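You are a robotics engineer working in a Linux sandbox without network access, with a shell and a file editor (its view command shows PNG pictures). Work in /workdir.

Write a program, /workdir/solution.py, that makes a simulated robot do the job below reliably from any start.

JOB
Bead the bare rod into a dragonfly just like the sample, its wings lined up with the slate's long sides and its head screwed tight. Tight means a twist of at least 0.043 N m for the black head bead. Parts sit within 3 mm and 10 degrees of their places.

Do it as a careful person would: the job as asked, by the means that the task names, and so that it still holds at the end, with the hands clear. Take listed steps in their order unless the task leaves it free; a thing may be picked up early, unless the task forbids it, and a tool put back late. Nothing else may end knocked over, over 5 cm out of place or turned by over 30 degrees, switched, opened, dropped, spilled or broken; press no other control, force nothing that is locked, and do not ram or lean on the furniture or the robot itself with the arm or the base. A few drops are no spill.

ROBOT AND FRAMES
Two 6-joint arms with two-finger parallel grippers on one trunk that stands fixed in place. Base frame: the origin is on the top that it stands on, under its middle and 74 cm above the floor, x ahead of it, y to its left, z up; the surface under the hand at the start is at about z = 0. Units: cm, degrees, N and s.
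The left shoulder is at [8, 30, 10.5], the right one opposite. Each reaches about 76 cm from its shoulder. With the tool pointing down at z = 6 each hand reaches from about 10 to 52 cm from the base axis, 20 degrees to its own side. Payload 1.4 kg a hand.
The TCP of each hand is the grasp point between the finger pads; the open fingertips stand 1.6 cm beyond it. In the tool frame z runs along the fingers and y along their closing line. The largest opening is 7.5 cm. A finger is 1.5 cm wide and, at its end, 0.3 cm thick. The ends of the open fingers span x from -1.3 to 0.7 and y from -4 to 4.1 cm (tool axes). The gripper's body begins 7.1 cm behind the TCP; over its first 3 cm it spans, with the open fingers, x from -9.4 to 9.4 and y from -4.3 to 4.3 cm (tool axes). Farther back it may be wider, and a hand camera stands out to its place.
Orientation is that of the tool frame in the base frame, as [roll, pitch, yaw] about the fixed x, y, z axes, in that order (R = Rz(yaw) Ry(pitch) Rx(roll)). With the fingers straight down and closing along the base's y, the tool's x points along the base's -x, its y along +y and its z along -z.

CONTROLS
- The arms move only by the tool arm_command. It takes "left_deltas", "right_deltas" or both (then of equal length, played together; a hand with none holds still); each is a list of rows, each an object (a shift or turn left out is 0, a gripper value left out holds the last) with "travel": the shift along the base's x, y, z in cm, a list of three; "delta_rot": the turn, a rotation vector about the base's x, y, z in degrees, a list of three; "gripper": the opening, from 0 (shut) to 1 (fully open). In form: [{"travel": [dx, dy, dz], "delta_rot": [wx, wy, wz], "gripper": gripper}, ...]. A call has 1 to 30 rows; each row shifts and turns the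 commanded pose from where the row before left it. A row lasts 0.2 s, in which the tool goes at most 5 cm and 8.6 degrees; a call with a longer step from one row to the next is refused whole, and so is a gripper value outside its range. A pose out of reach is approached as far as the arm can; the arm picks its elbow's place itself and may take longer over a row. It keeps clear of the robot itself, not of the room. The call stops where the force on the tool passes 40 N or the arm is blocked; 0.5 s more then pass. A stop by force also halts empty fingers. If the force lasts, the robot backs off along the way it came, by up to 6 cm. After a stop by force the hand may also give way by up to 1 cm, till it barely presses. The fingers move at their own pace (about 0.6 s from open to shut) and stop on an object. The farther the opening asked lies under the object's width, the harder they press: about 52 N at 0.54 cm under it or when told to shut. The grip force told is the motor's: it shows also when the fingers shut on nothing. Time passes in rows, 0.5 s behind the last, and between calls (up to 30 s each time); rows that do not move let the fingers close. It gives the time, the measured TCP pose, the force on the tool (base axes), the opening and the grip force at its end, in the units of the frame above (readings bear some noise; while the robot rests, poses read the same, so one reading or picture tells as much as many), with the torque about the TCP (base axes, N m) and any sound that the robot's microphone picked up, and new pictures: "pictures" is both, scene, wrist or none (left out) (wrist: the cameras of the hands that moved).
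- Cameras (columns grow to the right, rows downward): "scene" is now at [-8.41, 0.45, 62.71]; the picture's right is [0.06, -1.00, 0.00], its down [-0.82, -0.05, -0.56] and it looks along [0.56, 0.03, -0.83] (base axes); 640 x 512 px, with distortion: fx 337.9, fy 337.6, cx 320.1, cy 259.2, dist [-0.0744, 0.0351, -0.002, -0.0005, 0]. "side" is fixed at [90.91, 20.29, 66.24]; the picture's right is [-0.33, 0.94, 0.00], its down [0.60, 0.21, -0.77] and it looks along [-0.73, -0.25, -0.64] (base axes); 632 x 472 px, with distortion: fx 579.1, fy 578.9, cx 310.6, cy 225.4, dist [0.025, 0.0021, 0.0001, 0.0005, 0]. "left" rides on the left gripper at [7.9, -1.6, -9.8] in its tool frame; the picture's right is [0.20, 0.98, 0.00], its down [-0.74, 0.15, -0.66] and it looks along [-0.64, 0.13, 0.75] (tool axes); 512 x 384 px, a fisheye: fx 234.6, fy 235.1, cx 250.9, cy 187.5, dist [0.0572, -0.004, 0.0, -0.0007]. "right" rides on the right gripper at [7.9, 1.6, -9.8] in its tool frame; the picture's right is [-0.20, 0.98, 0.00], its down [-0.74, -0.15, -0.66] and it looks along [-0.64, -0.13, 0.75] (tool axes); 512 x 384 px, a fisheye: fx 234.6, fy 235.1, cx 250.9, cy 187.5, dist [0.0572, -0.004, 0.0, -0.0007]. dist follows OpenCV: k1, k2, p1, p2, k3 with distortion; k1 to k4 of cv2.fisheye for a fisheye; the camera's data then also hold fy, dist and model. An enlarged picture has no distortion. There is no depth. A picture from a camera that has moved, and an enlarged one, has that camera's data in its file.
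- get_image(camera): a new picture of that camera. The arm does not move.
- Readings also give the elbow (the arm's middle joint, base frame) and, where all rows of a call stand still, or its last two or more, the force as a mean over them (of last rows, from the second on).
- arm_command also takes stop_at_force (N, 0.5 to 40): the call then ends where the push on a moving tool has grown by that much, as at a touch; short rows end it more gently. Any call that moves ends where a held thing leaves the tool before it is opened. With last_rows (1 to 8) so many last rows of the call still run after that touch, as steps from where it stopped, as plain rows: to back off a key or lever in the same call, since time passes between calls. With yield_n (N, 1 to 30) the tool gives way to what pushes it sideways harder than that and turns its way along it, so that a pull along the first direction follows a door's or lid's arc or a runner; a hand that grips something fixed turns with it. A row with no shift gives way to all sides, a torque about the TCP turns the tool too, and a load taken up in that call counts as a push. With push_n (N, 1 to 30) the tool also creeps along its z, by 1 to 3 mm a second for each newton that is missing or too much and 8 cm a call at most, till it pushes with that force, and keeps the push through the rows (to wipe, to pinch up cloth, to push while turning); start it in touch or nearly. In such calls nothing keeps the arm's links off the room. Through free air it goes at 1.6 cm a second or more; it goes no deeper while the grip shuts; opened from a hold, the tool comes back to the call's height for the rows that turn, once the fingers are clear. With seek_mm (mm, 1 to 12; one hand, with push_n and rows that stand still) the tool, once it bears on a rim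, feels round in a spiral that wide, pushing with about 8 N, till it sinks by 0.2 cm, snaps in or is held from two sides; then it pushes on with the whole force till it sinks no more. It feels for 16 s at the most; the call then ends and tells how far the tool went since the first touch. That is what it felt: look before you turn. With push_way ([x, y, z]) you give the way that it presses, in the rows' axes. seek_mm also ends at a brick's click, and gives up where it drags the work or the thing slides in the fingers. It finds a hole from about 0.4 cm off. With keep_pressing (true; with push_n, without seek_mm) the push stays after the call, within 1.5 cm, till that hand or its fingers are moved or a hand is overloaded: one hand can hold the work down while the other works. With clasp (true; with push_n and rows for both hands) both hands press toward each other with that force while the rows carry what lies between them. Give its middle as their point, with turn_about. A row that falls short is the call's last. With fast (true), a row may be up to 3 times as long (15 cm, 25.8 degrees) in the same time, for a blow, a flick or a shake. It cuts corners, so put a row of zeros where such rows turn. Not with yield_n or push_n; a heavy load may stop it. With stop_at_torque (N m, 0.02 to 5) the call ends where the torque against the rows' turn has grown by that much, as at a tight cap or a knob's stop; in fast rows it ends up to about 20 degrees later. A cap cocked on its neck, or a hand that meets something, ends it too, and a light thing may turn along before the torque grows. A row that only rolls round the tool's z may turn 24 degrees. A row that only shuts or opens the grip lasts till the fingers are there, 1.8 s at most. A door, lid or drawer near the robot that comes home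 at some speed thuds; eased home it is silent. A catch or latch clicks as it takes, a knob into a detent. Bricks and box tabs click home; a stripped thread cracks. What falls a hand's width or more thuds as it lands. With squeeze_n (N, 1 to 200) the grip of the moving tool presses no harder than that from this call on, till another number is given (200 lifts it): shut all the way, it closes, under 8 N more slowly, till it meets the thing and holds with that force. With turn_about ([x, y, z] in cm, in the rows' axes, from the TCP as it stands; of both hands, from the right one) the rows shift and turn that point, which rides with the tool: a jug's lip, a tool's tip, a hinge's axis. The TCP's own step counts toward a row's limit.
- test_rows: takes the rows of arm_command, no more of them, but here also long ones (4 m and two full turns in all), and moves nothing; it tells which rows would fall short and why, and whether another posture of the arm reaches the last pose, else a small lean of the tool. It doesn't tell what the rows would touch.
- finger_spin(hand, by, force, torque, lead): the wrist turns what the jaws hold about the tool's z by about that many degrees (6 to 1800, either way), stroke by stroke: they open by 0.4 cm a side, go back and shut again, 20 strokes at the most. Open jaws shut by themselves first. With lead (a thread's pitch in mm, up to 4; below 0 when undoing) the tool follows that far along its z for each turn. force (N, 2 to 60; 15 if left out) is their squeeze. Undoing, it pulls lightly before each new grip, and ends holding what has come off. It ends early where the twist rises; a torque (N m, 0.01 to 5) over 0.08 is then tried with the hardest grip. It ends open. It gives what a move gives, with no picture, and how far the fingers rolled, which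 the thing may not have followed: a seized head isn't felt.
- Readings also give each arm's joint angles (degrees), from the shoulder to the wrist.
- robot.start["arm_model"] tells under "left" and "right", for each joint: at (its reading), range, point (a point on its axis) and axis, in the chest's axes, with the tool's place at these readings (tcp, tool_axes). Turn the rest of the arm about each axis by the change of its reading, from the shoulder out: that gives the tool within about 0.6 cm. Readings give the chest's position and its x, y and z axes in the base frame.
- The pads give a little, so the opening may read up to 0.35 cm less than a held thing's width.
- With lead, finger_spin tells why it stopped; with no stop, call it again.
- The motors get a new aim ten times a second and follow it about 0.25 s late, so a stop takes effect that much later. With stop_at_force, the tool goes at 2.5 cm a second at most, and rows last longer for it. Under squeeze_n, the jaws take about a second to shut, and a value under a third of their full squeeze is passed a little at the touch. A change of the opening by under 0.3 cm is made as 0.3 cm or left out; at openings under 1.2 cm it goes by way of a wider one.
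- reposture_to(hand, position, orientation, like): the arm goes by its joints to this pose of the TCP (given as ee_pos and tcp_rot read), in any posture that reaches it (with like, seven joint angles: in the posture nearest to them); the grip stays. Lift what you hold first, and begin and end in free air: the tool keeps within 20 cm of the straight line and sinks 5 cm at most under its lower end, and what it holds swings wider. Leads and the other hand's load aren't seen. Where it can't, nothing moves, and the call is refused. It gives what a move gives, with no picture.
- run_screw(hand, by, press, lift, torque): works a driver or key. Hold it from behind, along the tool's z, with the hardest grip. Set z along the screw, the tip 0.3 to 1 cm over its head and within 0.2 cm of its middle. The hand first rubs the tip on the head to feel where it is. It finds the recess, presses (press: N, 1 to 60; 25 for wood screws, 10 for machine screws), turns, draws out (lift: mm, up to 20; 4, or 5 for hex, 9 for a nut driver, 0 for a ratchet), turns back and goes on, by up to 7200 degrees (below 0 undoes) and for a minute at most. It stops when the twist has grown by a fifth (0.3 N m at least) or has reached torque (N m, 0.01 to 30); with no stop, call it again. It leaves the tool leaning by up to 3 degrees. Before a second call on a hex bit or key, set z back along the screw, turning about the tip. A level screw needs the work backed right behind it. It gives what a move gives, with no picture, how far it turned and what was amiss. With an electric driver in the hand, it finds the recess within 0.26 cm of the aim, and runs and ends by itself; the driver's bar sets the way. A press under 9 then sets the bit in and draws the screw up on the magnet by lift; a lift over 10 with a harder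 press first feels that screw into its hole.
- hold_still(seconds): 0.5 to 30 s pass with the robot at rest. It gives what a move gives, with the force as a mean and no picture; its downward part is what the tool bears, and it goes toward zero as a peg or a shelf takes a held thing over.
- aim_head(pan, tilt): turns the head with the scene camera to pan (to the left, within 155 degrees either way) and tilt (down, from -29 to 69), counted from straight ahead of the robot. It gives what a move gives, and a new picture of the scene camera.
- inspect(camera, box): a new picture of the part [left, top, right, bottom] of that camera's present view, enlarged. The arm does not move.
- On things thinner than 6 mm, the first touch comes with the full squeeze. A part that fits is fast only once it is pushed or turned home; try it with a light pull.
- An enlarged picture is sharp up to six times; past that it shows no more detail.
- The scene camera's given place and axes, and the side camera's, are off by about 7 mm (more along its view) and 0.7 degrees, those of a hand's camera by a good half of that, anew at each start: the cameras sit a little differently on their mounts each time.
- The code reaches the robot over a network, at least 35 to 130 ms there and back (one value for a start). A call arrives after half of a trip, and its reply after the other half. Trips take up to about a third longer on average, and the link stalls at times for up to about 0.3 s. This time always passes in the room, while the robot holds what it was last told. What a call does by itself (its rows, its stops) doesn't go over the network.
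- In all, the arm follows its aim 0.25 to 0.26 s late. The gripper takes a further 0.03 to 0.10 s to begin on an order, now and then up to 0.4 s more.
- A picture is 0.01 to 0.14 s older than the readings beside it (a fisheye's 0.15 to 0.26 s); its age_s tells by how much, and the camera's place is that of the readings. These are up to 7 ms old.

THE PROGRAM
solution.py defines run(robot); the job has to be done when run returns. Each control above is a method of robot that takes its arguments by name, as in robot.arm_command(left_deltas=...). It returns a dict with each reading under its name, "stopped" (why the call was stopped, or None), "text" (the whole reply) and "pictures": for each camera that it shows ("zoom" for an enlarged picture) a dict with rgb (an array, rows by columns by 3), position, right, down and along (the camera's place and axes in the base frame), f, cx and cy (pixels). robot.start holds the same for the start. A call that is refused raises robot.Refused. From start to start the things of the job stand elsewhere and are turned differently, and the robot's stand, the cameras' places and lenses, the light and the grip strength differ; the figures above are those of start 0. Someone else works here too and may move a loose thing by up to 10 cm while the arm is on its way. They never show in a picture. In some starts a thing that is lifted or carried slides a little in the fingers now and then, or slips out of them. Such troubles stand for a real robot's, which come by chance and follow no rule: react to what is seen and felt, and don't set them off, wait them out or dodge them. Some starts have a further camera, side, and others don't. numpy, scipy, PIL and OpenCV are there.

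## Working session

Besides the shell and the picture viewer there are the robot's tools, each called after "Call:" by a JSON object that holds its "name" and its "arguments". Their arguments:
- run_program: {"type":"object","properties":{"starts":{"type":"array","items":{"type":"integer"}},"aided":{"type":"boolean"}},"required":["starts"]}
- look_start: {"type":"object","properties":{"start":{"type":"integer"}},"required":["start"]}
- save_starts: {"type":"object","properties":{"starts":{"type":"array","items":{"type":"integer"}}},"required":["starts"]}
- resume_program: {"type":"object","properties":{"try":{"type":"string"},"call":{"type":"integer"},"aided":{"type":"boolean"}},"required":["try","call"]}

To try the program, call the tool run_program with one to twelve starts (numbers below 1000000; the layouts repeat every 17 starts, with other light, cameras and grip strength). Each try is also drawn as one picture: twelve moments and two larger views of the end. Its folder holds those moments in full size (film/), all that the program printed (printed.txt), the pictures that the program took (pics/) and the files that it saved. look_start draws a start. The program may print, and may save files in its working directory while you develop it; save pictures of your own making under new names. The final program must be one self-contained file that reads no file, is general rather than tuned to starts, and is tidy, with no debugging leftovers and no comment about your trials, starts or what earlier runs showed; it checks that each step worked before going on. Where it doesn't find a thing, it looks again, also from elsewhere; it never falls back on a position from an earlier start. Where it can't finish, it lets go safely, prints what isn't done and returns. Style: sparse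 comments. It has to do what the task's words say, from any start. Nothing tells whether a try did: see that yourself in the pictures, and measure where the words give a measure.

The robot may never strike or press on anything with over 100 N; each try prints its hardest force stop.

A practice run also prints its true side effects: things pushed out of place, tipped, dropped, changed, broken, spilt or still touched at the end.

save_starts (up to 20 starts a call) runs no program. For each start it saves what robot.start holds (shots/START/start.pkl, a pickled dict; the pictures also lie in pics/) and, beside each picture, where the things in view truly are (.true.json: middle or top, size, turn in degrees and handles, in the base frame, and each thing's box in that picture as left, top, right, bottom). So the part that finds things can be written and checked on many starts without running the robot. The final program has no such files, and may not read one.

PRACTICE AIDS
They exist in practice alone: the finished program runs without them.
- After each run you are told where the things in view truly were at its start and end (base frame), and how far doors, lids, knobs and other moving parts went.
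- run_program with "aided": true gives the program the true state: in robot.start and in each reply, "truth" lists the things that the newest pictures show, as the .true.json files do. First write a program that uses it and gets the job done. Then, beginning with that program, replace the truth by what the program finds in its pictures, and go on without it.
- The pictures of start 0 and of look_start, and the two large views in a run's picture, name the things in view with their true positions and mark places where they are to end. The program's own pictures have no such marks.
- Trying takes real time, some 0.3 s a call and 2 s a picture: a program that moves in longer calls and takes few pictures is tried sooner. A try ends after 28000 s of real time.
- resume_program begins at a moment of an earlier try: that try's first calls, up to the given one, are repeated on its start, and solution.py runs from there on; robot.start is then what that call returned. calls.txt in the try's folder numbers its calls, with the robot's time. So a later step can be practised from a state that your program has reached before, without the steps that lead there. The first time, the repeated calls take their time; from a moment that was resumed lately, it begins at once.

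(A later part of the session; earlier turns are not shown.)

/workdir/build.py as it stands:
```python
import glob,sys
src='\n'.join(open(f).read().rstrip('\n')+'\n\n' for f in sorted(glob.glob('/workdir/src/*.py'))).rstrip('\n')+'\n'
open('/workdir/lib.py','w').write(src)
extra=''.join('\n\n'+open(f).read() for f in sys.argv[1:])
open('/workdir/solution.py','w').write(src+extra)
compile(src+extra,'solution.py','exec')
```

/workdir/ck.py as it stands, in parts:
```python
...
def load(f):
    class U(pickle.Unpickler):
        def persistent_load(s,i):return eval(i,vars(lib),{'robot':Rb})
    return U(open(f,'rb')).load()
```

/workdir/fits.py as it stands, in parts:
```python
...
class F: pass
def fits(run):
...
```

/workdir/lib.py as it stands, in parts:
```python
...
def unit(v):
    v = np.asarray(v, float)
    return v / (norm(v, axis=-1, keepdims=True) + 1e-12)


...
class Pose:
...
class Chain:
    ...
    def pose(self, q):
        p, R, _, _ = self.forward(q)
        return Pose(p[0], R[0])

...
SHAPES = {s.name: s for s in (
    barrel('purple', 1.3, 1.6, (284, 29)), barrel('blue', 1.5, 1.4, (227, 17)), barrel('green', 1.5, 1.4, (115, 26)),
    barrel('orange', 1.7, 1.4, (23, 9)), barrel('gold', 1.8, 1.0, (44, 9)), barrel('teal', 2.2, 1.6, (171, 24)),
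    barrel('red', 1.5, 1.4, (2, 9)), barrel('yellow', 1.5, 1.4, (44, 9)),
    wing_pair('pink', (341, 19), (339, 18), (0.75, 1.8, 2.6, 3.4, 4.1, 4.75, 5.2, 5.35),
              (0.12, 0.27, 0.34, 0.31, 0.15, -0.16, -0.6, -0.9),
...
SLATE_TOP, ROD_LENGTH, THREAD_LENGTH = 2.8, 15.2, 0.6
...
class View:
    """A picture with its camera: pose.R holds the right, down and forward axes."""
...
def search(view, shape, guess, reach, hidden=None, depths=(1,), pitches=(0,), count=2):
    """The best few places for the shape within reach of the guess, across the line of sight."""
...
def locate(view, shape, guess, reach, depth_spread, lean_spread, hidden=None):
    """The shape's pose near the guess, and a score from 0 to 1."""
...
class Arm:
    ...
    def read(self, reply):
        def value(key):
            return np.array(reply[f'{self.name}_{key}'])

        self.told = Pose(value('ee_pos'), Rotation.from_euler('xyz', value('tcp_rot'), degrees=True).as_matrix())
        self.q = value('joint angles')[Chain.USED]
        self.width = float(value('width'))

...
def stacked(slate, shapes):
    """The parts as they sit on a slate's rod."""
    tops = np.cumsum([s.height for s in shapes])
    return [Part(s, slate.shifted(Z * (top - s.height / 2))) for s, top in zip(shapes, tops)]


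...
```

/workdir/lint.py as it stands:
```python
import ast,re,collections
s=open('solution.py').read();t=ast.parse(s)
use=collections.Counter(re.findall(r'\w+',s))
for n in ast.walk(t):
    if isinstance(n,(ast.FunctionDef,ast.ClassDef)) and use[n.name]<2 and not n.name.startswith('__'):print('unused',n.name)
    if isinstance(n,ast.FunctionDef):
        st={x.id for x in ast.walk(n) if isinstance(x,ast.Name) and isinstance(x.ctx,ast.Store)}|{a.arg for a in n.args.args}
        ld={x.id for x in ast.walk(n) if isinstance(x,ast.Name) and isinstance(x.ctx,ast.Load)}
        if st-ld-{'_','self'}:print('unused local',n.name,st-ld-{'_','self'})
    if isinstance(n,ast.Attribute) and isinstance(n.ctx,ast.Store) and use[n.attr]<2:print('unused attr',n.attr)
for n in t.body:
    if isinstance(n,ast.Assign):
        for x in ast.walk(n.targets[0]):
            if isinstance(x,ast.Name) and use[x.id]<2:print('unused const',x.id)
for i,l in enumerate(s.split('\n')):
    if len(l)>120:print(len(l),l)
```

View /workdir/v/m.png

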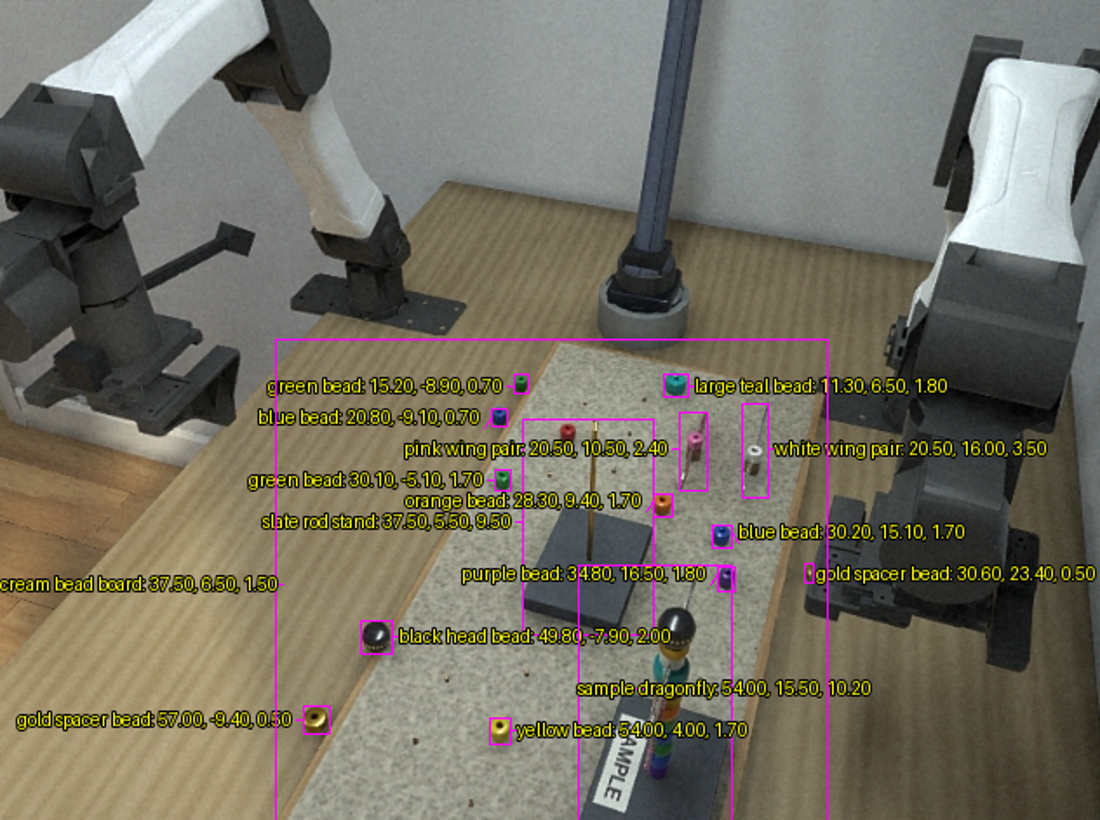

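```bash
cd /workdir && tail -5 sim2.out | cut -c1-200; cat fits.py; cat > t72.py <<'E'
from fits import *
import re,glob
ims=[]
for d in sorted(glob.glob('runs/037_start*')):
    L=open(d+'/log.txt').read().splitlines();F=[]
    f=open(d+'/fits.pkl','rb')
    try:
        while 1:F.append(pickle.load(f))
    except EOFError:pass
    calls=[]
    for i,l in enumerate(L):
        m=re.search(r'look_at_load (.) -> None pink',l)
        if m and i+2<len(L) and f'find_tip  {m[1]}' in L[i+2]:calls.append(int(re.search(r'#(\d+)',L[i+2])[1]))
    for c in calls[:3 if '145' in d else 1]:
        r=[x for x in F if x[1]==c][0]
        jpg,f_,cen,p,R,_=pickle.load(open(f'{d}/dbg/raw{c}.pkl','rb'))
        v=View(dict(rgb=cv2.imdecode(jpg,1)[...,::-1],f=np.ravel(f_)[0],cx=cen[0],cy=cen[1],position=p,right=R[:,0],down=R[:,1],along=R[:,2]),Pose(*r[2]))
        tip=r[5][0];st=stacked(Pose(tip-Z*ROD_LENGTH,np.eye(3)),[SHAPES[n] for n in 'purple blue green blue green orange gold'.split()])
        b=max(st[-2:],key=lambda p:p.shape.radius)
        s,sc=locate(v,b.shape,b.pose,3,0.7,4)
        t2=tip+s.p-b.pose.p;ac=unit(np.cross(tip-v.pose.p,Z))
        print(d[-3:],c,b.shape.name,round(sc,2),(t2-tip).round(2),'rod',round(r[9],2),(r[8][0]-tip).round(2),'across diff',round((t2-r[8][0])@ac,2))
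E
timeout 100 python t72.py
```

```text
Setback: the left arm was held up: forced.
Setback: the right arm was held up: forced.
Setback: the right arm was held up: forced.
The dragonfly is finished.
on 12 647.5999999999993
from lib import *
import dbg,pickle,glob,functools
def rd(run):
    n,s=run.split('_');return f'/workdir/runs/{int(n):03d}_start{s}'
@functools.cache
def picmap(run):
    m={};k=0
    for l in open(rd(run)+'/calls.txt'):
        w=l.split()
        if w and w[0].isdigit() and w[3] in('inspect','aim_head','get_image'):k+=1;m[int(w[0])]=k
    return m
def view_of(run,call,pose=None):
    j,f,c,p,R,t=pickle.load(open(f'{rd(run)}/dbg/raw{call}.pkl','rb'))
    v=View(dict(rgb=cv2.imdecode(j,1)[...,::-1],f=f[0],fy=f[1],cx=c[0],cy=c[1]),pose or Pose(p,R));v.truth=t;return v
class F: pass
def fits(run):
    f=open(rd(run)+'/fits.pkl','rb')
    while True:
        try:r=pickle.load(f)
        except EOFError:return
        x=F();x.fn,x.call,cam,n,h,g,x.args,x.hid,p,x.score,x.caller=r[:11]
        x.shape=rod_shape(h) if n=='rod' else SHAPES[n[:-1]].whole if n[-1]=='*' else SHAPES.get(n,SLATE);x.cam,x.guess,x.pose=Pose(*cam),Pose(*g),Pose(*p);x.run=run
        x.view=lambda x=x:view_of(run,x.call,x.cam)
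        x.hidden=None
        if x.hid:
            a=F();a.tool=x.tool=Pose(*x.hid[:2]);a.width=x.width=x.hid[2];x.hidden=Arm.cover(a,*x.hid[3:])
        yield x
122 294 gold 0.79 [-0.05  0.08  0.06] rod 0.88 [ 0.01 -0.01 -0.04] across diff -0.1
124 286 gold 0.68 [-0.07  0.01 -0.05] rod 0.86 [-0.01 -0.03 -0.14] across diff -0.04
127 277 gold 0.75 [ 0.14 -0.08 -0.04] rod 0.66 [-0.25 -0.06 -0.76] across diff 0.04
134 417 gold 0.8 [-0.14 -0.09  0.08] rod 0.84 [ 0.04 -0.05 -0.05] across diff 0.02
136 304 gold 0.76 [-0.06 -0.13 -0.12] rod 0.84 [ 0.08 -0.04 -0.15] across diff 0.08
138 395 gold 0.75 [ 0.05 -0.1  -0.18] rod 0.77 [ 0.13 -0.03 -0.17] across diff 0.06
140 296 gold 0.75 [ 0.33 -0.06 -0.02] rod 0.82 [ 0.19 -0.06  0.01] across diff 0.02
145 295 gold 0.78 [ 0.13 -0.06 -0.01] rod 0.6 [-0.4  -0.06 -0.99] across diff 0.03
145 300 gold 0.78 [0.68 0.01 0.86] rod 0.11 [-0.22 -0.04 -0.57] across diff -0.02
145 305 gold 0.78 [0.8  0.11 0.81] rod 0.46 [-0.97 -0.39 -2.07] across diff -0.54
146 344 gold 0.73 [0.03 0.08 0.08] rod 0.8 [ 0.07  0.09 -0.01] across diff 0.01
147 324 gold 0.78 [ 0.27 -0.07 -0.15] rod 0.84 [ 0.1  -0.08 -0.11] across diff 0.02
150 372 gold 0.76 [ 0.07 -0.04 -0.21] rod 0.73 [ 0.08 -0.01 -0.22] across diff 0.03
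152 567 gold 0.28 [-0.18  0.22  0.19] rod 0.72 [0.17 0.27 0.1 ] across diff 0.05
```

```bash
cd /workdir && python build.py && python lint.py; grep -n "open(\|pickle\|import dbg\|truth" solution.py; wc -l solution.py; cp solution.py solution_038.py
```

```text
2185 solution.py
```

Call:
{"name": "run_program", "arguments": {"starts": [220,219,218,217,216,215,214,213,212,211]}}

```text
start 220: the program ran to its end; ended at 1305 s after 646 calls; force stops 0; side effects: none; picture: runs/038_start220/film.png
truly, at the start (base frame, cm): slate rod stand middle [39.9, 6.1, 9.5], turned -3.0 degrees; purple bead middle [54.4, 9.1, 1.8], turned 5.0 degrees; blue bead middle [23.8, 7.7, 1.7], turned 54.0 degrees; green bead middle [23.2, -7.3, 0.7], turned 92.0 degrees; blue bead middle [14.1, 3.4, 1.7], turned 146.0 degrees; green bead middle [37.9, -1.2, 1.7], turned -42.0 degrees; orange bead middle [38.0, 13.4, 1.7], turned -20.0 degrees; gold spacer bead middle [48.3, 9.1, 1.5], turned 18.0 degrees; pink wing pair middle [30.7, 9.2, 2.2], turned 104.0 degrees; large teal bead middle [32.1, -3.9, 1.8], turned 69.0 degrees; white wing pair middle [23.5, 17.5, 3.5], turned -3.0 degrees; gold spacer bead middle [69.1, -1.7, 1.5], turned -39.0 degrees; black head bead middle [60.3, -8.0, 2.0], turned -163.0 degrees; sample dragonfly middle [56.9, 15.3, 10.2], turned -3.0 degrees; cream bead board middle [40.0, 7.1, 1.5], turned -3.0 degrees; yellow bead middle [56.3, 3.8, 1.7], turned -3.0 degrees
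truly, at the end (base frame, cm): slate rod stand middle [39.9, 6.1, 9.5], turned -4.0 degrees; purple bead middle [39.8, 6.1, 3.6], turned -17.0 degrees; blue bead middle [39.8, 6.1, 7.9], turned 80.0 degrees; green bead middle [39.8, 6.1, 6.5], turned 145.0 degrees; blue bead middle [39.8, 6.1, 5.1], turned -167.0 degrees; green bead middle [39.8, 6.1, 9.3], turned 41.0 degrees; orange bead middle [39.8, 6.1, 10.6], turned 16.0 degrees; gold spacer bead middle [39.8, 6.1, 16.8], turned 63.0 degrees; pink wing pair middle [39.8, 6.1, 12.4], turned 174.0 degrees; large teal bead middle [39.8, 6.1, 14.3], turned 75.0 degrees; white wing pair middle [39.8, 6.1, 16.2], turned -5.0 degrees; gold spacer bead middle [39.8, 6.1, 11.8], turned -29.0 degrees; black head bead middle [39.9, 6.1, 18.4], turned -122.0 degrees; red bead middle [24.1, -0.1, 1.7], turned -3.0 degrees; cream bead board middle [40.0, 7.1, 1.5], turned -3.0 degrees; sample dragonfly middle [56.9, 15.3, 10.2], turned -3.0 degrees
The dragonfly is finished.

start 219: the program ran to its end; ended at 1429 s after 702 calls; force stops 1, the hardest at 40 N; side effects: none; picture: runs/038_start219/film.png
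truly, at the start (base frame, cm): slate rod stand middle [37.5, 5.5, 9.5], turned 0.0 degrees; purple bead middle [45.9, 8.8, 1.8], turned -9.0 degrees; blue bead middle [41.3, 19.7, 1.7], turned 14.0 degrees; green bead middle [18.5, -1.2, 1.7], turned -66.0 degrees; blue bead middle [26.6, -9.7, 0.7], turned 91.0 degrees; green bead middle [56.6, -9.4, 0.7], turned 75.0 degrees; orange bead middle [42.3, 14.7, 1.7], turned 94.0 degrees; gold spacer bead middle [36.6, 21.9, 0.8], turned 179.0 degrees; pink wing pair middle [18.8, 21.3, 1.2], turned -179.0 degrees; large teal bead middle [15.0, -6.8, 1.8], turned 138.0 degrees; white wing pair middle [20.5, 16.0, 3.5], turned 0.0 degrees; gold spacer bead middle [66.3, 4.6, 1.5], turned 175.0 degrees; black head bead middle [34.5, -14.9, 1.0], turned -68.0 degrees; sample dragonfly middle [54.0, 15.5, 10.2], turned 0.0 degrees; cream bead board middle [37.5, 6.5, 1.5], turned 0.0 degrees; yellow bead middle [54.0, 4.0, 1.7], turned 0.0 degrees
truly, at the end (base frame, cm): slate rod stand middle [37.7, 5.6, 9.5], turned -1.0 degrees; purple bead middle [37.7, 5.6, 3.6], turned -8.0 degrees; blue bead middle [37.6, 5.6, 7.9], turned 2.0 degrees; green bead middle [37.7, 5.6, 9.3], turned -85.0 degrees; blue bead middle [37.7, 5.6, 5.1], turned 58.0 degrees; green bead middle [37.6, 5.6, 6.5], turned 41.0 degrees; orange bead middle [37.7, 5.6, 10.6], turned 98.0 degrees; gold spacer bead middle [37.7, 5.6, 16.8], turned -131.0 degrees; pink wing pair middle [37.6, 5.6, 12.4], turned 179.0 degrees; large teal bead middle [37.6, 5.6, 14.3], turned 67.0 degrees; white wing pair middle [37.7, 5.6, 16.2], turned -3.0 degrees; gold spacer bead middle [37.7, 5.6, 11.8], turned -179.0 degrees; black head bead middle [37.7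, 5.6, 18.4], turned -34.0 degrees; red bead middle [22.0, -1.5, 1.7], turned 0.0 degrees; cream bead board middle [37.5, 6.5, 1.5], turned 0.0 degrees; sample dragonfly middle [54.0, 15.5, 10.2], turned 0.0 degrees
Setback: the hand does not see the teal bead in the expected place.
Setback: the left arm was held up: stopped in row 3 (left hand): the force on the tool passed its limit at 40 N (the readings are from after the stop); the commanded pose is now the measured one.
The dragonfly is finished.

start 218: the program ran to its end; ended at 310 s after 109 calls; force stops 0; side effects: none; picture: runs/038_start218/film.png
truly, at the start (base frame, cm): slate rod stand middle [37.5, 5.5, 9.5], turned 0.0 degrees; purple bead middle [33.9, 13.3, 1.8], turned -33.0 degrees; blue bead middle [31.9, 23.0, 0.7], turned 138.0 degrees; green bead middle [15.6, -9.8, 0.7], turned 128.0 degrees; blue bead middle [12.0, 9.8, 1.7], turned -131.0 degrees; green bead middle [67.8, 4.1, 1.7], turned -59.0 degrees; orange bead middle [36.7, 18.9, 1.7], turned -121.0 degrees; gold spacer bead middle [19.6, 6.4, 1.5], turned -44.0 degrees; pink wing pair middle [18.0, 21.4, 1.7], turned 21.0 degrees; large teal bead middle [12.0, 5.9, 1.8], turned 102.0 degrees; white wing pair middle [20.5, 16.0, 3.5], turned 0.0 degrees; gold spacer bead middle [64.4, 8.8, 1.5], turned 40.0 degrees; black head bead middle [35.0, -1.0, 2.0], turned 87.0 degrees; sample dragonfly middle [54.0, 15.5, 10.2], turned 0.0 degrees; cream bead board middle [37.5, 6.5, 1.5], turned 0.0 degrees; yellow bead middle [54.0, 4.0, 1.7], turned 0.0 degrees
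truly, at the end (base frame, cm): slate rod stand middle [37.5, 5.5, 9.5], turned 0.0 degrees; purple bead middle [33.9, 13.3, 1.8], turned -33.0 degrees; blue bead middle [31.9, 23.0, 0.7], turned 138.0 degrees; green bead middle [15.6, -9.8, 0.7], turned 128.0 degrees; blue bead middle [12.0, 9.8, 1.7], turned -131.0 degrees; green bead middle [67.5, 2.7, 1.7], turned -57.0 degrees; orange bead middle [36.7, 18.9, 1.7], turned -121.0 degrees; gold spacer bead middle [19.6, 6.4, 1.5], turned -45.0 degrees; pink wing pair middle [18.0, 21.4, 1.7], turned 21.0 degrees; large teal bead middle [12.0, 5.9, 1.8], turned 102.0 degrees; white wing pair middle [20.5, 16.0, 3.5], turned 0.0 degrees; gold spacer bead middle [64.4, 8.8, 1.5], turned 40.0 degrees; black head bead middle [35.0, -1.0, 2.0], turned 87.0 degrees; cream bead board middle [37.5, 6.5, 1.5], turned 0.0 degrees; red bead middle [22.0, -1.5, 1.7], turned 0.0 degrees; sample dragonfly middle [54.2, 16.3, 10.2], turned 8.0 degrees
Setback: the hand does not see the green bead in the expected place.
Setback: the left arm was held up: stopped in row 25 (left hand): the arm was blocked; the commanded pose is now the measured one.
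Setback: the hand does not see the green bead in the expected place.
Setback: the hand does not see the green bead in the expected place.
Setback: the hand does not see the green bead in the expected place.
Setback: the left arm was held up: left hand out of reach, approached as far as the arm can: row 1 (row 1: the arm is stretched; short by 2.1 cm and 2.0 degrees).
Not done: the rod lacks the purple bead, blue bead, green bead, blue bead, green bead, orange bead, gold bead, pink wings, teal bead, white wings, gold bead, black head bead.

start 217: the program ran to its end; ended at 1283 s after 633 calls; force stops 0; side effects: none; picture: runs/038_start217/film.png
truly, at the start (base frame, cm): slate rod stand middle [38.6, 4.5, 9.5], turned 0.0 degrees; purple bead middle [59.6, 8.2, 1.8], turned 88.0 degrees; blue bead middle [42.7, 23.8, 0.7], turned -150.0 degrees; green bead middle [21.5, -12.0, 0.7], turned 63.0 degrees; blue bead middle [26.8, -5.4, 1.7], turned 42.0 degrees; green bead middle [62.1, 2.7, 1.7], turned -18.0 degrees; orange bead middle [28.2, 5.4, 1.7], turned -130.0 degrees; gold spacer bead middle [32.6, 18.5, 1.5], turned -175.0 degrees; pink wing pair middle [35.6, 12.1, 2.2], turned 168.0 degrees; large teal bead middle [36.0, -4.3, 1.8], turned -127.0 degrees; white wing pair middle [21.7, 15.1, 3.5], turned 0.0 degrees; gold spacer bead middle [30.8, -4.2, 1.5], turned -11.0 degrees; black head bead middle [40.7, -5.9, 2.0], turned 101.0 degrees; sample dragonfly middle [55.2, 14.3, 10.2], turned 0.0 degrees; cream bead board middle [38.6, 5.5, 1.5], turned 0.0 degrees; yellow bead middle [55.1, 2.8, 1.7], turned 0.0 degrees
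truly, at the end (base frame, cm): slate rod stand middle [38.7, 4.5, 9.5], turned -1.0 degrees; purple bead middle [38.6, 4.5, 3.6], turned 75.0 degrees; blue bead middle [38.7, 4.5, 7.9], turned -82.0 degrees; green bead middle [38.7, 4.5, 6.5], turned 8.0 degrees; blue bead middle [38.7, 4.5, 5.1], turned 11.0 degrees; green bead middle [38.6, 4.5, 9.3], turned -11.0 degrees; orange bead middle [38.7, 4.5, 10.6], turned -31.0 degrees; gold spacer bead middle [38.7, 4.5, 16.8], turned -173.0 degrees; pink wing pair middle [38.7, 4.5, 12.4], turned 178.0 degrees; large teal bead middle [38.7, 4.5, 14.3], turned -143.0 degrees; white wing pair middle [38.7, 4.5, 16.2], turned -1.0 degrees; gold spacer bead middle [38.7, 4.5, 11.8], turned -43.0 degrees; black head bead middle [38.7, 4.5, 18.4], turned 128.0 degrees; red bead middle [23.1, -2.4, 1.7], turned 0.0 degrees; cream bead board middle [38.6, 5.5, 1.5], turned 0.0 degrees; sample dragonfly middle [55.2, 14.4, 10.2], turned 0.0 degrees
The dragonfly is finished.

start 216: the program ran to its end; ended at 1200 s after 622 calls; force stops 0; side effects: none; picture: runs/038_start216/film.png
truly, at the start (base frame, cm): slate rod stand middle [39.9, 5.3, 9.5], turned 0.0 degrees; purple bead middle [46.9, 12.4, 1.8], turned -116.0 degrees; blue bead middle [36.4, 17.5, 1.7], turned -91.0 degrees; green bead middle [16.3, -5.1, 1.7], turned 14.0 degrees; blue bead middle [25.2, -8.0, 1.7], turned 63.0 degrees; green bead middle [53.6, -7.7, 1.7], turned -25.0 degrees; orange bead middle [31.1, 7.8, 1.7], turned 161.0 degrees; gold spacer bead middle [17.8, 1.5, 1.5], turned 118.0 degrees; pink wing pair middle [22.9, 10.3, 2.4], turned 0.0 degrees; large teal bead middle [37.0, -7.3, 1.8], turned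 -108.0 degrees; white wing pair middle [22.9, 15.8, 3.5], turned 0.0 degrees; gold spacer bead middle [57.8, -2.0, 1.5], turned -132.0 degrees; black head bead middle [41.9, -2.7, 2.0], turned 0.0 degrees; sample dragonfly middle [56.4, 15.2, 10.2], turned 0.0 degrees; cream bead board middle [39.9, 6.3, 1.5], turned 0.0 degrees; yellow bead middle [56.4, 3.7, 1.7], turned 0.0 degrees
truly, at the end (base frame, cm): slate rod stand middle [40.0, 5.2, 9.5], turned -1.0 degrees; purple bead middle [39.9, 5.2, 3.6], turned -129.0 degrees; blue bead middle [40.0, 5.3, 7.9], turned -91.0 degrees; green bead middle [40.0, 5.2, 6.5], turned 60.0 degrees; blue bead middle [39.9, 5.3, 5.1], turned 21.0 degrees; green bead middle [39.9, 5.2, 9.3], turned -34.0 degrees; orange bead middle [39.9, 5.2, 10.6], turned -163.0 degrees; gold spacer bead middle [40.0, 5.2, 11.8], turned 162.0 degrees; pink wing pair middle [39.9, 5.2, 12.4], turned -3.0 degrees; large teal bead middle [39.9, 5.2, 14.3], turned -120.0 degrees; white wing pair middle [39.9, 5.2, 16.2], turned 0.0 degrees; gold spacer bead middle [39.9, 5.2, 16.8], turned 148.0 degrees; black head bead middle [40.0, 5.2, 18.4], turned 24.0 degrees; red bead middle [24.4, -1.7, 1.7], turned 0.0 degrees; cream bead board middle [39.9, 6.3, 1.5], turned 0.0 degrees; sample dragonfly middle [56.4, 15.2, 10.2], turned 0.0 degrees
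Setback: the hand does not see the gold bead in the expected place.
The dragonfly is finished.

start 215: the program ran to its end; ended at 1389 s after 678 calls; force stops 0; side effects: none; picture: runs/038_start215/film.png
truly, at the start (base frame, cm): slate rod stand middle [43.2, 4.9, 9.5], turned 2.0 degrees; purple bead middle [62.1, 8.0, 1.8], turned -154.0 degrees; blue bead middle [46.7, 17.1, 1.7], turned 39.0 degrees; green bead middle [14.2, 11.3, 1.7], turned -71.0 degrees; blue bead middle [23.2, -8.7, 1.7], turned -174.0 degrees; green bead middle [41.8, -13.4, 0.7], turned -179.0 degrees; orange bead middle [36.8, 12.4, 1.7], turned -146.0 degrees; gold spacer bead middle [21.0, 23.0, 0.5], turned -115.0 degrees; pink wing pair middle [38.8, 21.2, 1.7], turned -144.0 degrees; large teal bead middle [52.9, -2.0, 1.8], turned -174.0 degrees; white wing pair middle [25.9, 14.8, 3.5], turned 2.0 degrees; gold spacer bead middle [32.6, -8.1, 1.5], turned -129.0 degrees; black head bead middle [64.2, -10.1, 1.0], turned 10.0 degrees; sample dragonfly middle [59.4, 15.4, 10.2], turned 2.0 degrees; cream bead board middle [43.1, 5.9, 1.5], turned 2.0 degrees; red bead middle [27.9, -2.6, 1.7], turned 2.0 degrees
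truly, at the end (base frame, cm): slate rod stand middle [43.2, 4.9, 9.5], turned 2.0 degrees; purple bead middle [43.2, 5.0, 3.6], turned -170.0 degrees; blue bead middle [43.2, 4.9, 7.9], turned 46.0 degrees; green bead middle [43.2, 4.9, 6.5], turned -124.0 degrees; blue bead middle [43.2, 5.0, 5.1], turned -105.0 degrees; green bead middle [43.2, 4.9, 9.3], turned -20.0 degrees; orange bead middle [43.2, 4.9, 10.6], turned -133.0 degrees; gold spacer bead middle [43.2, 4.9, 11.8], turned -50.0 degrees; pink wing pair middle [43.2, 4.9, 12.4], turned -180.0 degrees; large teal bead middle [43.2, 4.9, 14.3], turned -175.0 degrees; white wing pair middle [43.2, 4.9, 16.2], turned 4.0 degrees; gold spacer bead middle [43.2, 4.9, 16.8], turned -138.0 degrees; black head bead middle [43.2, 4.9, 18.4], turned -128.0 degrees; red bead middle [27.9, -2.6, 1.7], turned 2.0 degrees; cream bead board middle [43.2, 5.9, 1.5], turned 2.0 degrees
The dragonfly is finished.

start 214: the program ran to its end; ended at 1396 s after 694 calls; force stops 0; side effects: none; picture: runs/038_start214/film.png
truly, at the start (base frame, cm): slate rod stand middle [37.5, 5.5, 9.5], turned 0.0 degrees; purple bead middle [36.1, 20.6, 1.8], turned -37.0 degrees; blue bead middle [29.9, 15.6, 1.7], turned -123.0 degrees; green bead middle [18.7, -12.1, 0.7], turned 9.0 degrees; blue bead middle [14.1, 4.0, 1.7], turned -58.0 degrees; green bead middle [67.6, 8.0, 1.7], turned 75.0 degrees; orange bead middle [28.4, 3.4, 1.7], turned -87.0 degrees; gold spacer bead middle [37.9, 12.5, 1.5], turned -178.0 degrees; pink wing pair middle [20.5, 10.5, 2.4], turned 0.0 degrees; large teal bead middle [55.9, -5.3, 1.8], turned -107.0 degrees; white wing pair middle [20.5, 16.0, 3.5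], turned 0.0 degrees; gold spacer bead middle [32.7, -9.3, 0.5], turned -55.0 degrees; black head bead middle [45.2, -11.1, 1.0], turned -33.0 degrees; sample dragonfly middle [54.0, 15.5, 10.2], turned 0.0 degrees; cream bead board middle [37.5, 6.5, 1.5], turned 0.0 degrees; yellow bead middle [54.0, 4.0, 1.7], turned 0.0 degrees
truly, at the end (base frame, cm): slate rod stand middle [37.6, 5.7, 9.5], turned -1.0 degrees; purple bead middle [37.6, 5.6, 3.6], turned -50.0 degrees; blue bead middle [37.6, 5.7, 7.9], turned -126.0 degrees; green bead middle [37.5, 5.7, 9.3], turned 7.0 degrees; blue bead middle [37.6, 5.6, 5.1], turned -20.0 degrees; green bead middle [37.5, 5.7, 6.5], turned 52.0 degrees; orange bead middle [37.5, 5.7, 10.6], turned -71.0 degrees; gold spacer bead middle [37.6, 5.7, 16.8], turned -177.0 degrees; pink wing pair middle [37.6, 5.7, 12.4], turned -1.0 degrees; large teal bead middle [37.6, 5.7, 14.3], turned -103.0 degrees; white wing pair middle [37.6, 5.7, 16.2], turned -1.0 degrees; gold spacer bead middle [37.6, 5.7, 11.8], turned -142.0 degrees; black head bead middle [37.6, 5.7, 18.4], turned -83.0 degrees; red bead middle [22.0, -1.5, 1.7], turned 0.0 degrees; cream bead board middle [37.5, 6.5, 1.5], turned 0.0 degrees; sample dragonfly middle [54.0, 15.5, 10.2], turned 0.0 degrees
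Setback: the left arm was held up: stopped in row 7 (left hand): the arm was blocked (forearm on something outside); the commanded pose is now the measured one.
The dragonfly is finished.

start 213: the program ran to its end; ended at 855 s after 490 calls; force stops 0; side effects: none; picture: runs/038_start213/film.png
truly, at the start (base frame, cm): slate rod stand middle [37.5, 5.5, 9.5], turned 0.0 degrees; purple bead middle [40.8, 12.6, 1.8], turned 51.0 degrees; blue bead middle [40.5, 18.7, 1.7], turned -61.0 degrees; green bead middle [35.1, -7.5, 1.7], turned -48.0 degrees; blue bead middle [8.1, 12.5, 1.7], turned -81.0 degrees; green bead middle [58.6, -3.3, 1.7], turned 166.0 degrees; orange bead middle [46.5, 5.4, 1.7], turned 72.0 degrees; gold spacer bead middle [21.4, 18.8, 1.5], turned 80.0 degrees; pink wing pair middle [23.5, 23.0, 1.2], turned 179.0 degrees; large teal bead middle [30.4, -9.2, 1.1], turned -35.0 degrees; white wing pair middle [20.5, 16.0, 3.5], turned 0.0 degrees; gold spacer bead middle [25.6, -9.4, 0.5], turned -103.0 degrees; black head bead middle [47.3, 0.5, 2.0], turned 114.0 degrees; sample dragonfly middle [54.0, 15.5, 10.2], turned 0.0 degrees; cream bead board middle [37.5, 6.5, 1.5], turned 0.0 degrees; yellow bead middle [54.0, 4.0, 1.7], turned 0.0 degrees
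truly, at the end (base frame, cm): slate rod stand middle [37.5, 5.5, 9.5], turned 0.0 degrees; purple bead middle [37.5, 5.5, 3.6], turned 65.0 degrees; blue bead middle [37.5, 5.5, 7.9], turned -76.0 degrees; green bead middle [37.5, 5.5, 6.5], turned -55.0 degrees; blue bead middle [37.5, 5.4, 5.1], turned -59.0 degrees; green bead middle [37.5, 5.5, 9.3], turned 169.0 degrees; orange bead middle [37.5, 5.5, 10.6], turned 89.0 degrees; gold spacer bead middle [21.4, 18.8, 1.5], turned 80.0 degrees; pink wing pair middle [37.5, 5.5, 12.4], turned 179.0 degrees; large teal bead middle [37.2, 5.6, 18.3], turned 17.0 degrees; white wing pair middle [20.5, 16.0, 3.5], turned 0.0 degrees; gold spacer bead middle [37.5, 5.5, 11.8], turned 179.0 degrees; black head bead middle [47.3, 0.5, 2.0], turned 114.0 degrees; red bead middle [22.0, -1.5, 1.7], turned 0.0 degrees; cream bead board middle [37.5, 6.5, 1.5], turned 0.0 degrees; sample dragonfly middle [54.0, 15.5, 10.2], turned 0.0 degrees
Setback: the hand does not see the blue bead in the expected place.
Setback: the teal bead did not go on the rod.
Setback: the hand does not see the teal bead in the expected place.
Setback: the hand does not see the teal bead in the expected place.
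Setback: the hand does not see the teal bead in the expected place.
Setback: the hand does not see the teal bead in the expected place.
Not done: the rod lacks the teal bead, white wings, gold bead, black head bead.

start 212: the program ran to its end; ended at 1421 s after 670 calls; force stops 0; side effects: none; picture: runs/038_start212/film.png
truly, at the start (base frame, cm): slate rod stand middle [37.5, 5.5, 9.5], turned 0.0 degrees; purple bead middle [57.1, 4.2, 1.8], turned -143.0 degrees; blue bead middle [20.2, 2.3, 1.7], turned -113.0 degrees; green bead middle [14.1, -2.0, 1.7], turned -82.0 degrees; blue bead middle [31.1, -4.8, 1.7], turned 133.0 degrees; green bead middle [47.4, -3.8, 1.7], turned 31.0 degrees; orange bead middle [48.2, 8.1, 1.7], turned 5.0 degrees; gold spacer bead middle [32.1, 16.7, 1.5], turned 67.0 degrees; pink wing pair middle [38.7, 21.1, 1.7], turned 127.0 degrees; large teal bead middle [15.8, -7.3, 1.8], turned -92.0 degrees; white wing pair middle [20.5, 16.0, 3.5], turned 0.0 degrees; gold spacer bead middle [37.6, -6.1, 1.5], turned 100.0 degrees; black head bead middle [54.4, -4.1, 2.0], turned 156.0 degrees; sample dragonfly middle [54.0, 15.5, 10.2], turned 0.0 degrees; cream bead board middle [37.5, 6.5, 1.5], turned 0.0 degrees; yellow bead middle [54.0, 4.0, 1.7], turned 0.0 degrees
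truly, at the end (base frame, cm): slate rod stand middle [37.6, 5.7, 9.5], turned -2.0 degrees; purple bead middle [37.6, 5.7, 3.6], turned -129.0 degrees; blue bead middle [37.6, 5.7, 5.1], turned -83.0 degrees; green bead middle [37.6, 5.6, 6.5], turned -148.0 degrees; blue bead middle [37.6, 5.6, 7.9], turned 115.0 degrees; green bead middle [37.6, 5.7, 9.3], turned 21.0 degrees; orange bead middle [37.6, 5.7, 10.6], turned -24.0 degrees; gold spacer bead middle [37.6, 5.7, 16.8], turned 68.0 degrees; pink wing pair middle [37.6, 5.7, 12.4], turned 177.0 degrees; large teal bead middle [37.6, 5.7, 14.3], turned -29.0 degrees; white wing pair middle [37.6, 5.7, 16.2], turned 1.0 degrees; gold spacer bead middle [37.6, 5.7, 11.8], turned 91.0 degrees; black head bead middle [37.6, 5.7, 18.4], turned -167.0 degrees; red bead middle [22.0, -1.5, 1.7], turned 0.0 degrees; cream bead board middle [37.5, 6.5, 1.5], turned 0.0 degrees; sample dragonfly middle [54.0, 15.5, 10.2], turned 0.0 degrees
The dragonfly is finished.

start 211: the program ran to its end; ended at 1193 s after 608 calls; force stops 1, the hardest at 40 N; side effects: none; picture: runs/038_start211/film.png
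truly, at the start (base frame, cm): slate rod stand middle [37.6, 5.3, 9.5], turned -1.0 degrees; purple bead middle [50.1, 7.2, 1.8], turned 61.0 degrees; blue bead middle [41.1, 18.4, 1.7], turned 90.0 degrees; green bead middle [39.4, -6.8, 1.7], turned -68.0 degrees; blue bead middle [18.3, -4.8, 1.7], turned -59.0 degrees; green bead middle [52.4, 0.2, 1.7], turned -84.0 degrees; orange bead middle [30.2, 11.8, 1.7], turned -165.0 degrees; gold spacer bead middle [46.0, 7.0, 1.5], turned 23.0 degrees; pink wing pair middle [33.8, 19.9, 1.7], turned -52.0 degrees; large teal bead middle [10.2, 1.3, 1.8], turned 133.0 degrees; white wing pair middle [20.8, 16.1, 3.5], turned -1.0 degrees; gold spacer bead middle [39.7, -1.9, 1.5], turned 20.0 degrees; black head bead middle [66.6, 7.6, 2.0], turned -153.0 degrees; sample dragonfly middle [54.3, 14.9, 10.2], turned -1.0 degrees; cream bead board middle [37.6, 6.3, 1.5], turned -1.0 degrees; yellow bead middle [54.0, 3.4, 1.7], turned -1.0 degrees
truly, at the end (base frame, cm): slate rod stand middle [37.6, 5.3, 9.5], turned -1.0 degrees; purple bead middle [37.5, 5.3, 3.6], turned 66.0 degrees; blue bead middle [37.5, 5.3, 7.9], turned 80.0 degrees; green bead middle [37.5, 5.3, 9.3], turned -73.0 degrees; blue bead middle [37.5, 5.3, 5.1], turned -100.0 degrees; green bead middle [37.5, 5.3, 6.5], turned -104.0 degrees; orange bead middle [37.6, 5.3, 10.6], turned -149.0 degrees; gold spacer bead middle [37.5, 5.3, 16.8], turned 65.0 degrees; pink wing pair middle [37.5, 5.3, 12.4], turned -5.0 degrees; large teal bead middle [37.5, 5.3, 14.3], turned 21.0 degrees; white wing pair middle [37.5, 5.3, 16.2], turned -4.0 degrees; gold spacer bead middle [37.5, 5.3, 11.8], turned 4.0 degrees; black head bead middle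 [37.6, 5.3, 18.4], turned -172.0 degrees; red bead middle [21.9, -1.4, 1.7], turned -1.0 degrees; cream bead board middle [37.6, 6.3, 1.5], turned -1.0 degrees; sample dragonfly middle [54.3, 15.0, 10.2], turned -1.0 degrees
Setback: the hand does not see the black head bead in the expected place.
Setback: the left arm was held up: stopped in row 7 (left hand): the force on the tool passed its limit at 40 N (the readings are from after the stop); the commanded pose is now the measured one.
The dragonfly is finished.
```

```bash
cd /workdir && cat raw.py && cut -c1-110 runs/038_start218/calls.txt | grep -v "scene" | head -70; sed -n 372,440p runs/038_start213/calls.txt | grep -v scene | cut -c1-100; ls runs/038_start218/pics | head -5; ls runs/038_start218/film
```

```text
import sys,glob,json,numpy as np,os
from PIL import Image,ImageDraw
ims=[]
for a in sys.argv[1:]:
    run,spec=a.split(':');n,s=run.split('_');d=f'runs/{int(n):03d}_start{s}'
    P=sorted(glob.glob(d+'/pics/*.png'),key=lambda f:int(os.path.basename(f).split('_')[0]))
    P=[p for p in P if int(os.path.basename(p).split('_')[0])>0]
    C=[l.split() for l in open(d+'/calls.txt') if l[0].isdigit() and l.split()[3]!='arm_command']
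    want=set()
    for r in spec.split(','):
        x=list(map(int,r.split('-')));want|=set(range(x[0],x[-1]+1))
    for p,c in zip(P[-len(C):],C):
        if int(c[0]) in want:
            j=json.load(open(p[:-4]+'.json'));im=Image.open(p).convert('RGB')
            if j['down'][2]>0:im=im.rotate(180)
            im.thumbnail((260,260));ImageDraw.Draw(im).text((2,2),f"#{c[0]} {c[1]}s {np.round(j['position']).astype(int)}",fill='yellow',stroke_width=1,stroke_fill='black');ims.append(im)
k=min(len(ims),7);h=max(i.size[1] for i in ims);M=Image.new('RGB',(260*k,h*((len(ims)+k-1)//k)))
for i,im in enumerate(ims):M.paste(im,(260*(i%k),h*(i//k)))
M.save('v/m.png');print(len(ims))
1 0.3 s inspect
2 0.6 s inspect
3 0.8 s inspect
4 1.1 s inspect
5 5.0 s arm_command
6 8.8 s arm_command
7 10.0 s aim_head
8 10.1 s inspect
9 10.3 s inspect
10 10.4 s inspect
11 10.6 s inspect
12 10.7 s inspect
13 10.9 s inspect
14 11.0 s inspect
15 11.2 s inspect
16 11.3 s inspect
17 11.5 s inspect
18 11.6 s inspect
19 11.8 s inspect
20 24.4 s arm_command
21 24.5 s inspect
22 24.8 s inspect
23 29.9 s arm_command
24 30.0 s inspect
25 30.3 s inspect
26 64.9 s arm_command
27 78.5 s arm_command
28 78.6 s inspect
29 79.3 s inspect
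30 81.8 s arm_command
31 88.0 s arm_command
32 91.8 s arm_command
33 92.9 s aim_head
34 93.0 s inspect
35 93.2 s inspect
36 93.3 s inspect
37 93.5 s inspect
38 93.6 s inspect
39 93.8 s inspect
40 93.9 s inspect
41 94.1 s inspect
42 94.2 s inspect
43 94.4 s inspect
44 94.6 s inspect
45 94.7 s inspect
46 131.4 s arm_command
47 131.5 s inspect
48 132.1 s inspect
49 137.0 s arm_command
50 141.4 s arm_command
51 145.8 s arm_command
52 147.2 s arm_command
53 153.4 s arm_command
54 154.9 s arm_command
55 156.9 s arm_command
56 164.1 s arm_command
57 165.2 s aim_head
58 165.4 s inspect
59 165.6 s inspect
60 165.7 s inspect
61 165.9 s inspect
62 166.0 s inspect
63 166.2 s inspect
64 166.4 s inspect
65 166.5 s inspect
66 166.6 s inspect
67 166.8 s inspect
68 166.9 s inspect
69 167.1 s inspect
70 203.8 s arm_command
372 646.5 s arm_command
373 648.8 s arm_command
374 650.8 s arm_command
375 650.9 s inspect
376 655.7 s arm_command
377 661.1 s arm_command
378 661.1 s inspect
379 661.3 s inspect
380 661.6 s inspect
381 663.8 s arm_command
382 663.9 s inspect
383 664.1 s inspect
384 668.7 s arm_command
385 673.1 s arm_command
386 677.5 s arm_command
387 681.9 s arm_command
388 682.0 s inspect
389 682.3 s inspect
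390 683.9 s arm_command
391 683.9 s inspect
392 685.2 s arm_command
393 687.4 s arm_command
394 687.5 s inspect
395 692.2 s arm_command
396 694.7 s arm_command
397 694.8 s inspect
398 699.0 s arm_command
399 700.1 s aim_head
400 700.2 s inspect
401 700.4 s inspect
402 700.5 s inspect
403 700.6 s inspect
404 700.8 s inspect
405 700.9 s inspect
406 701.0 s inspect
407 701.2 s inspect
408 701.3 s inspect
409 701.5 s inspect
410 701.6 s inspect
411 701.7 s inspect
412 711.1 s arm_command
413 711.2 s inspect
414 715.8 s arm_command
415 715.9 s inspect
416 719.8 s arm_command
417 724.3 s arm_command
418 724.4 s inspect
419 731.1 s arm_command
420 731.2 s inspect
421 737.1 s arm_command
422 738.3 s aim_head
423 738.4 s inspect
424 738.5 s inspect
425 738.7 s inspect
426 738.8 s inspect
427 739.0 s inspect
428 739.1 s inspect
429 739.2 s inspect
430 739.4 s inspect
431 739.5 s inspect
432 739.7 s inspect
433 739.8 s inspect
434 739.9 s inspect
435 749.2 s arm_command
436 749.3 s inspect
437 753.9 s arm_command
438 754.0 s inspect
439 758.3 s arm_command
440 762.8 s arm_command
000_left.json
000_left.png
000_right.json
000_right.png
000_scene.json
00_0s.png
01_10s.png
02_24s.png
03_65s.png
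04_88s.png
05_131s.png
06_141s.png
07_164s.png
08_204s.png
09_251s.png
10_260s.png
11_310s.png
```

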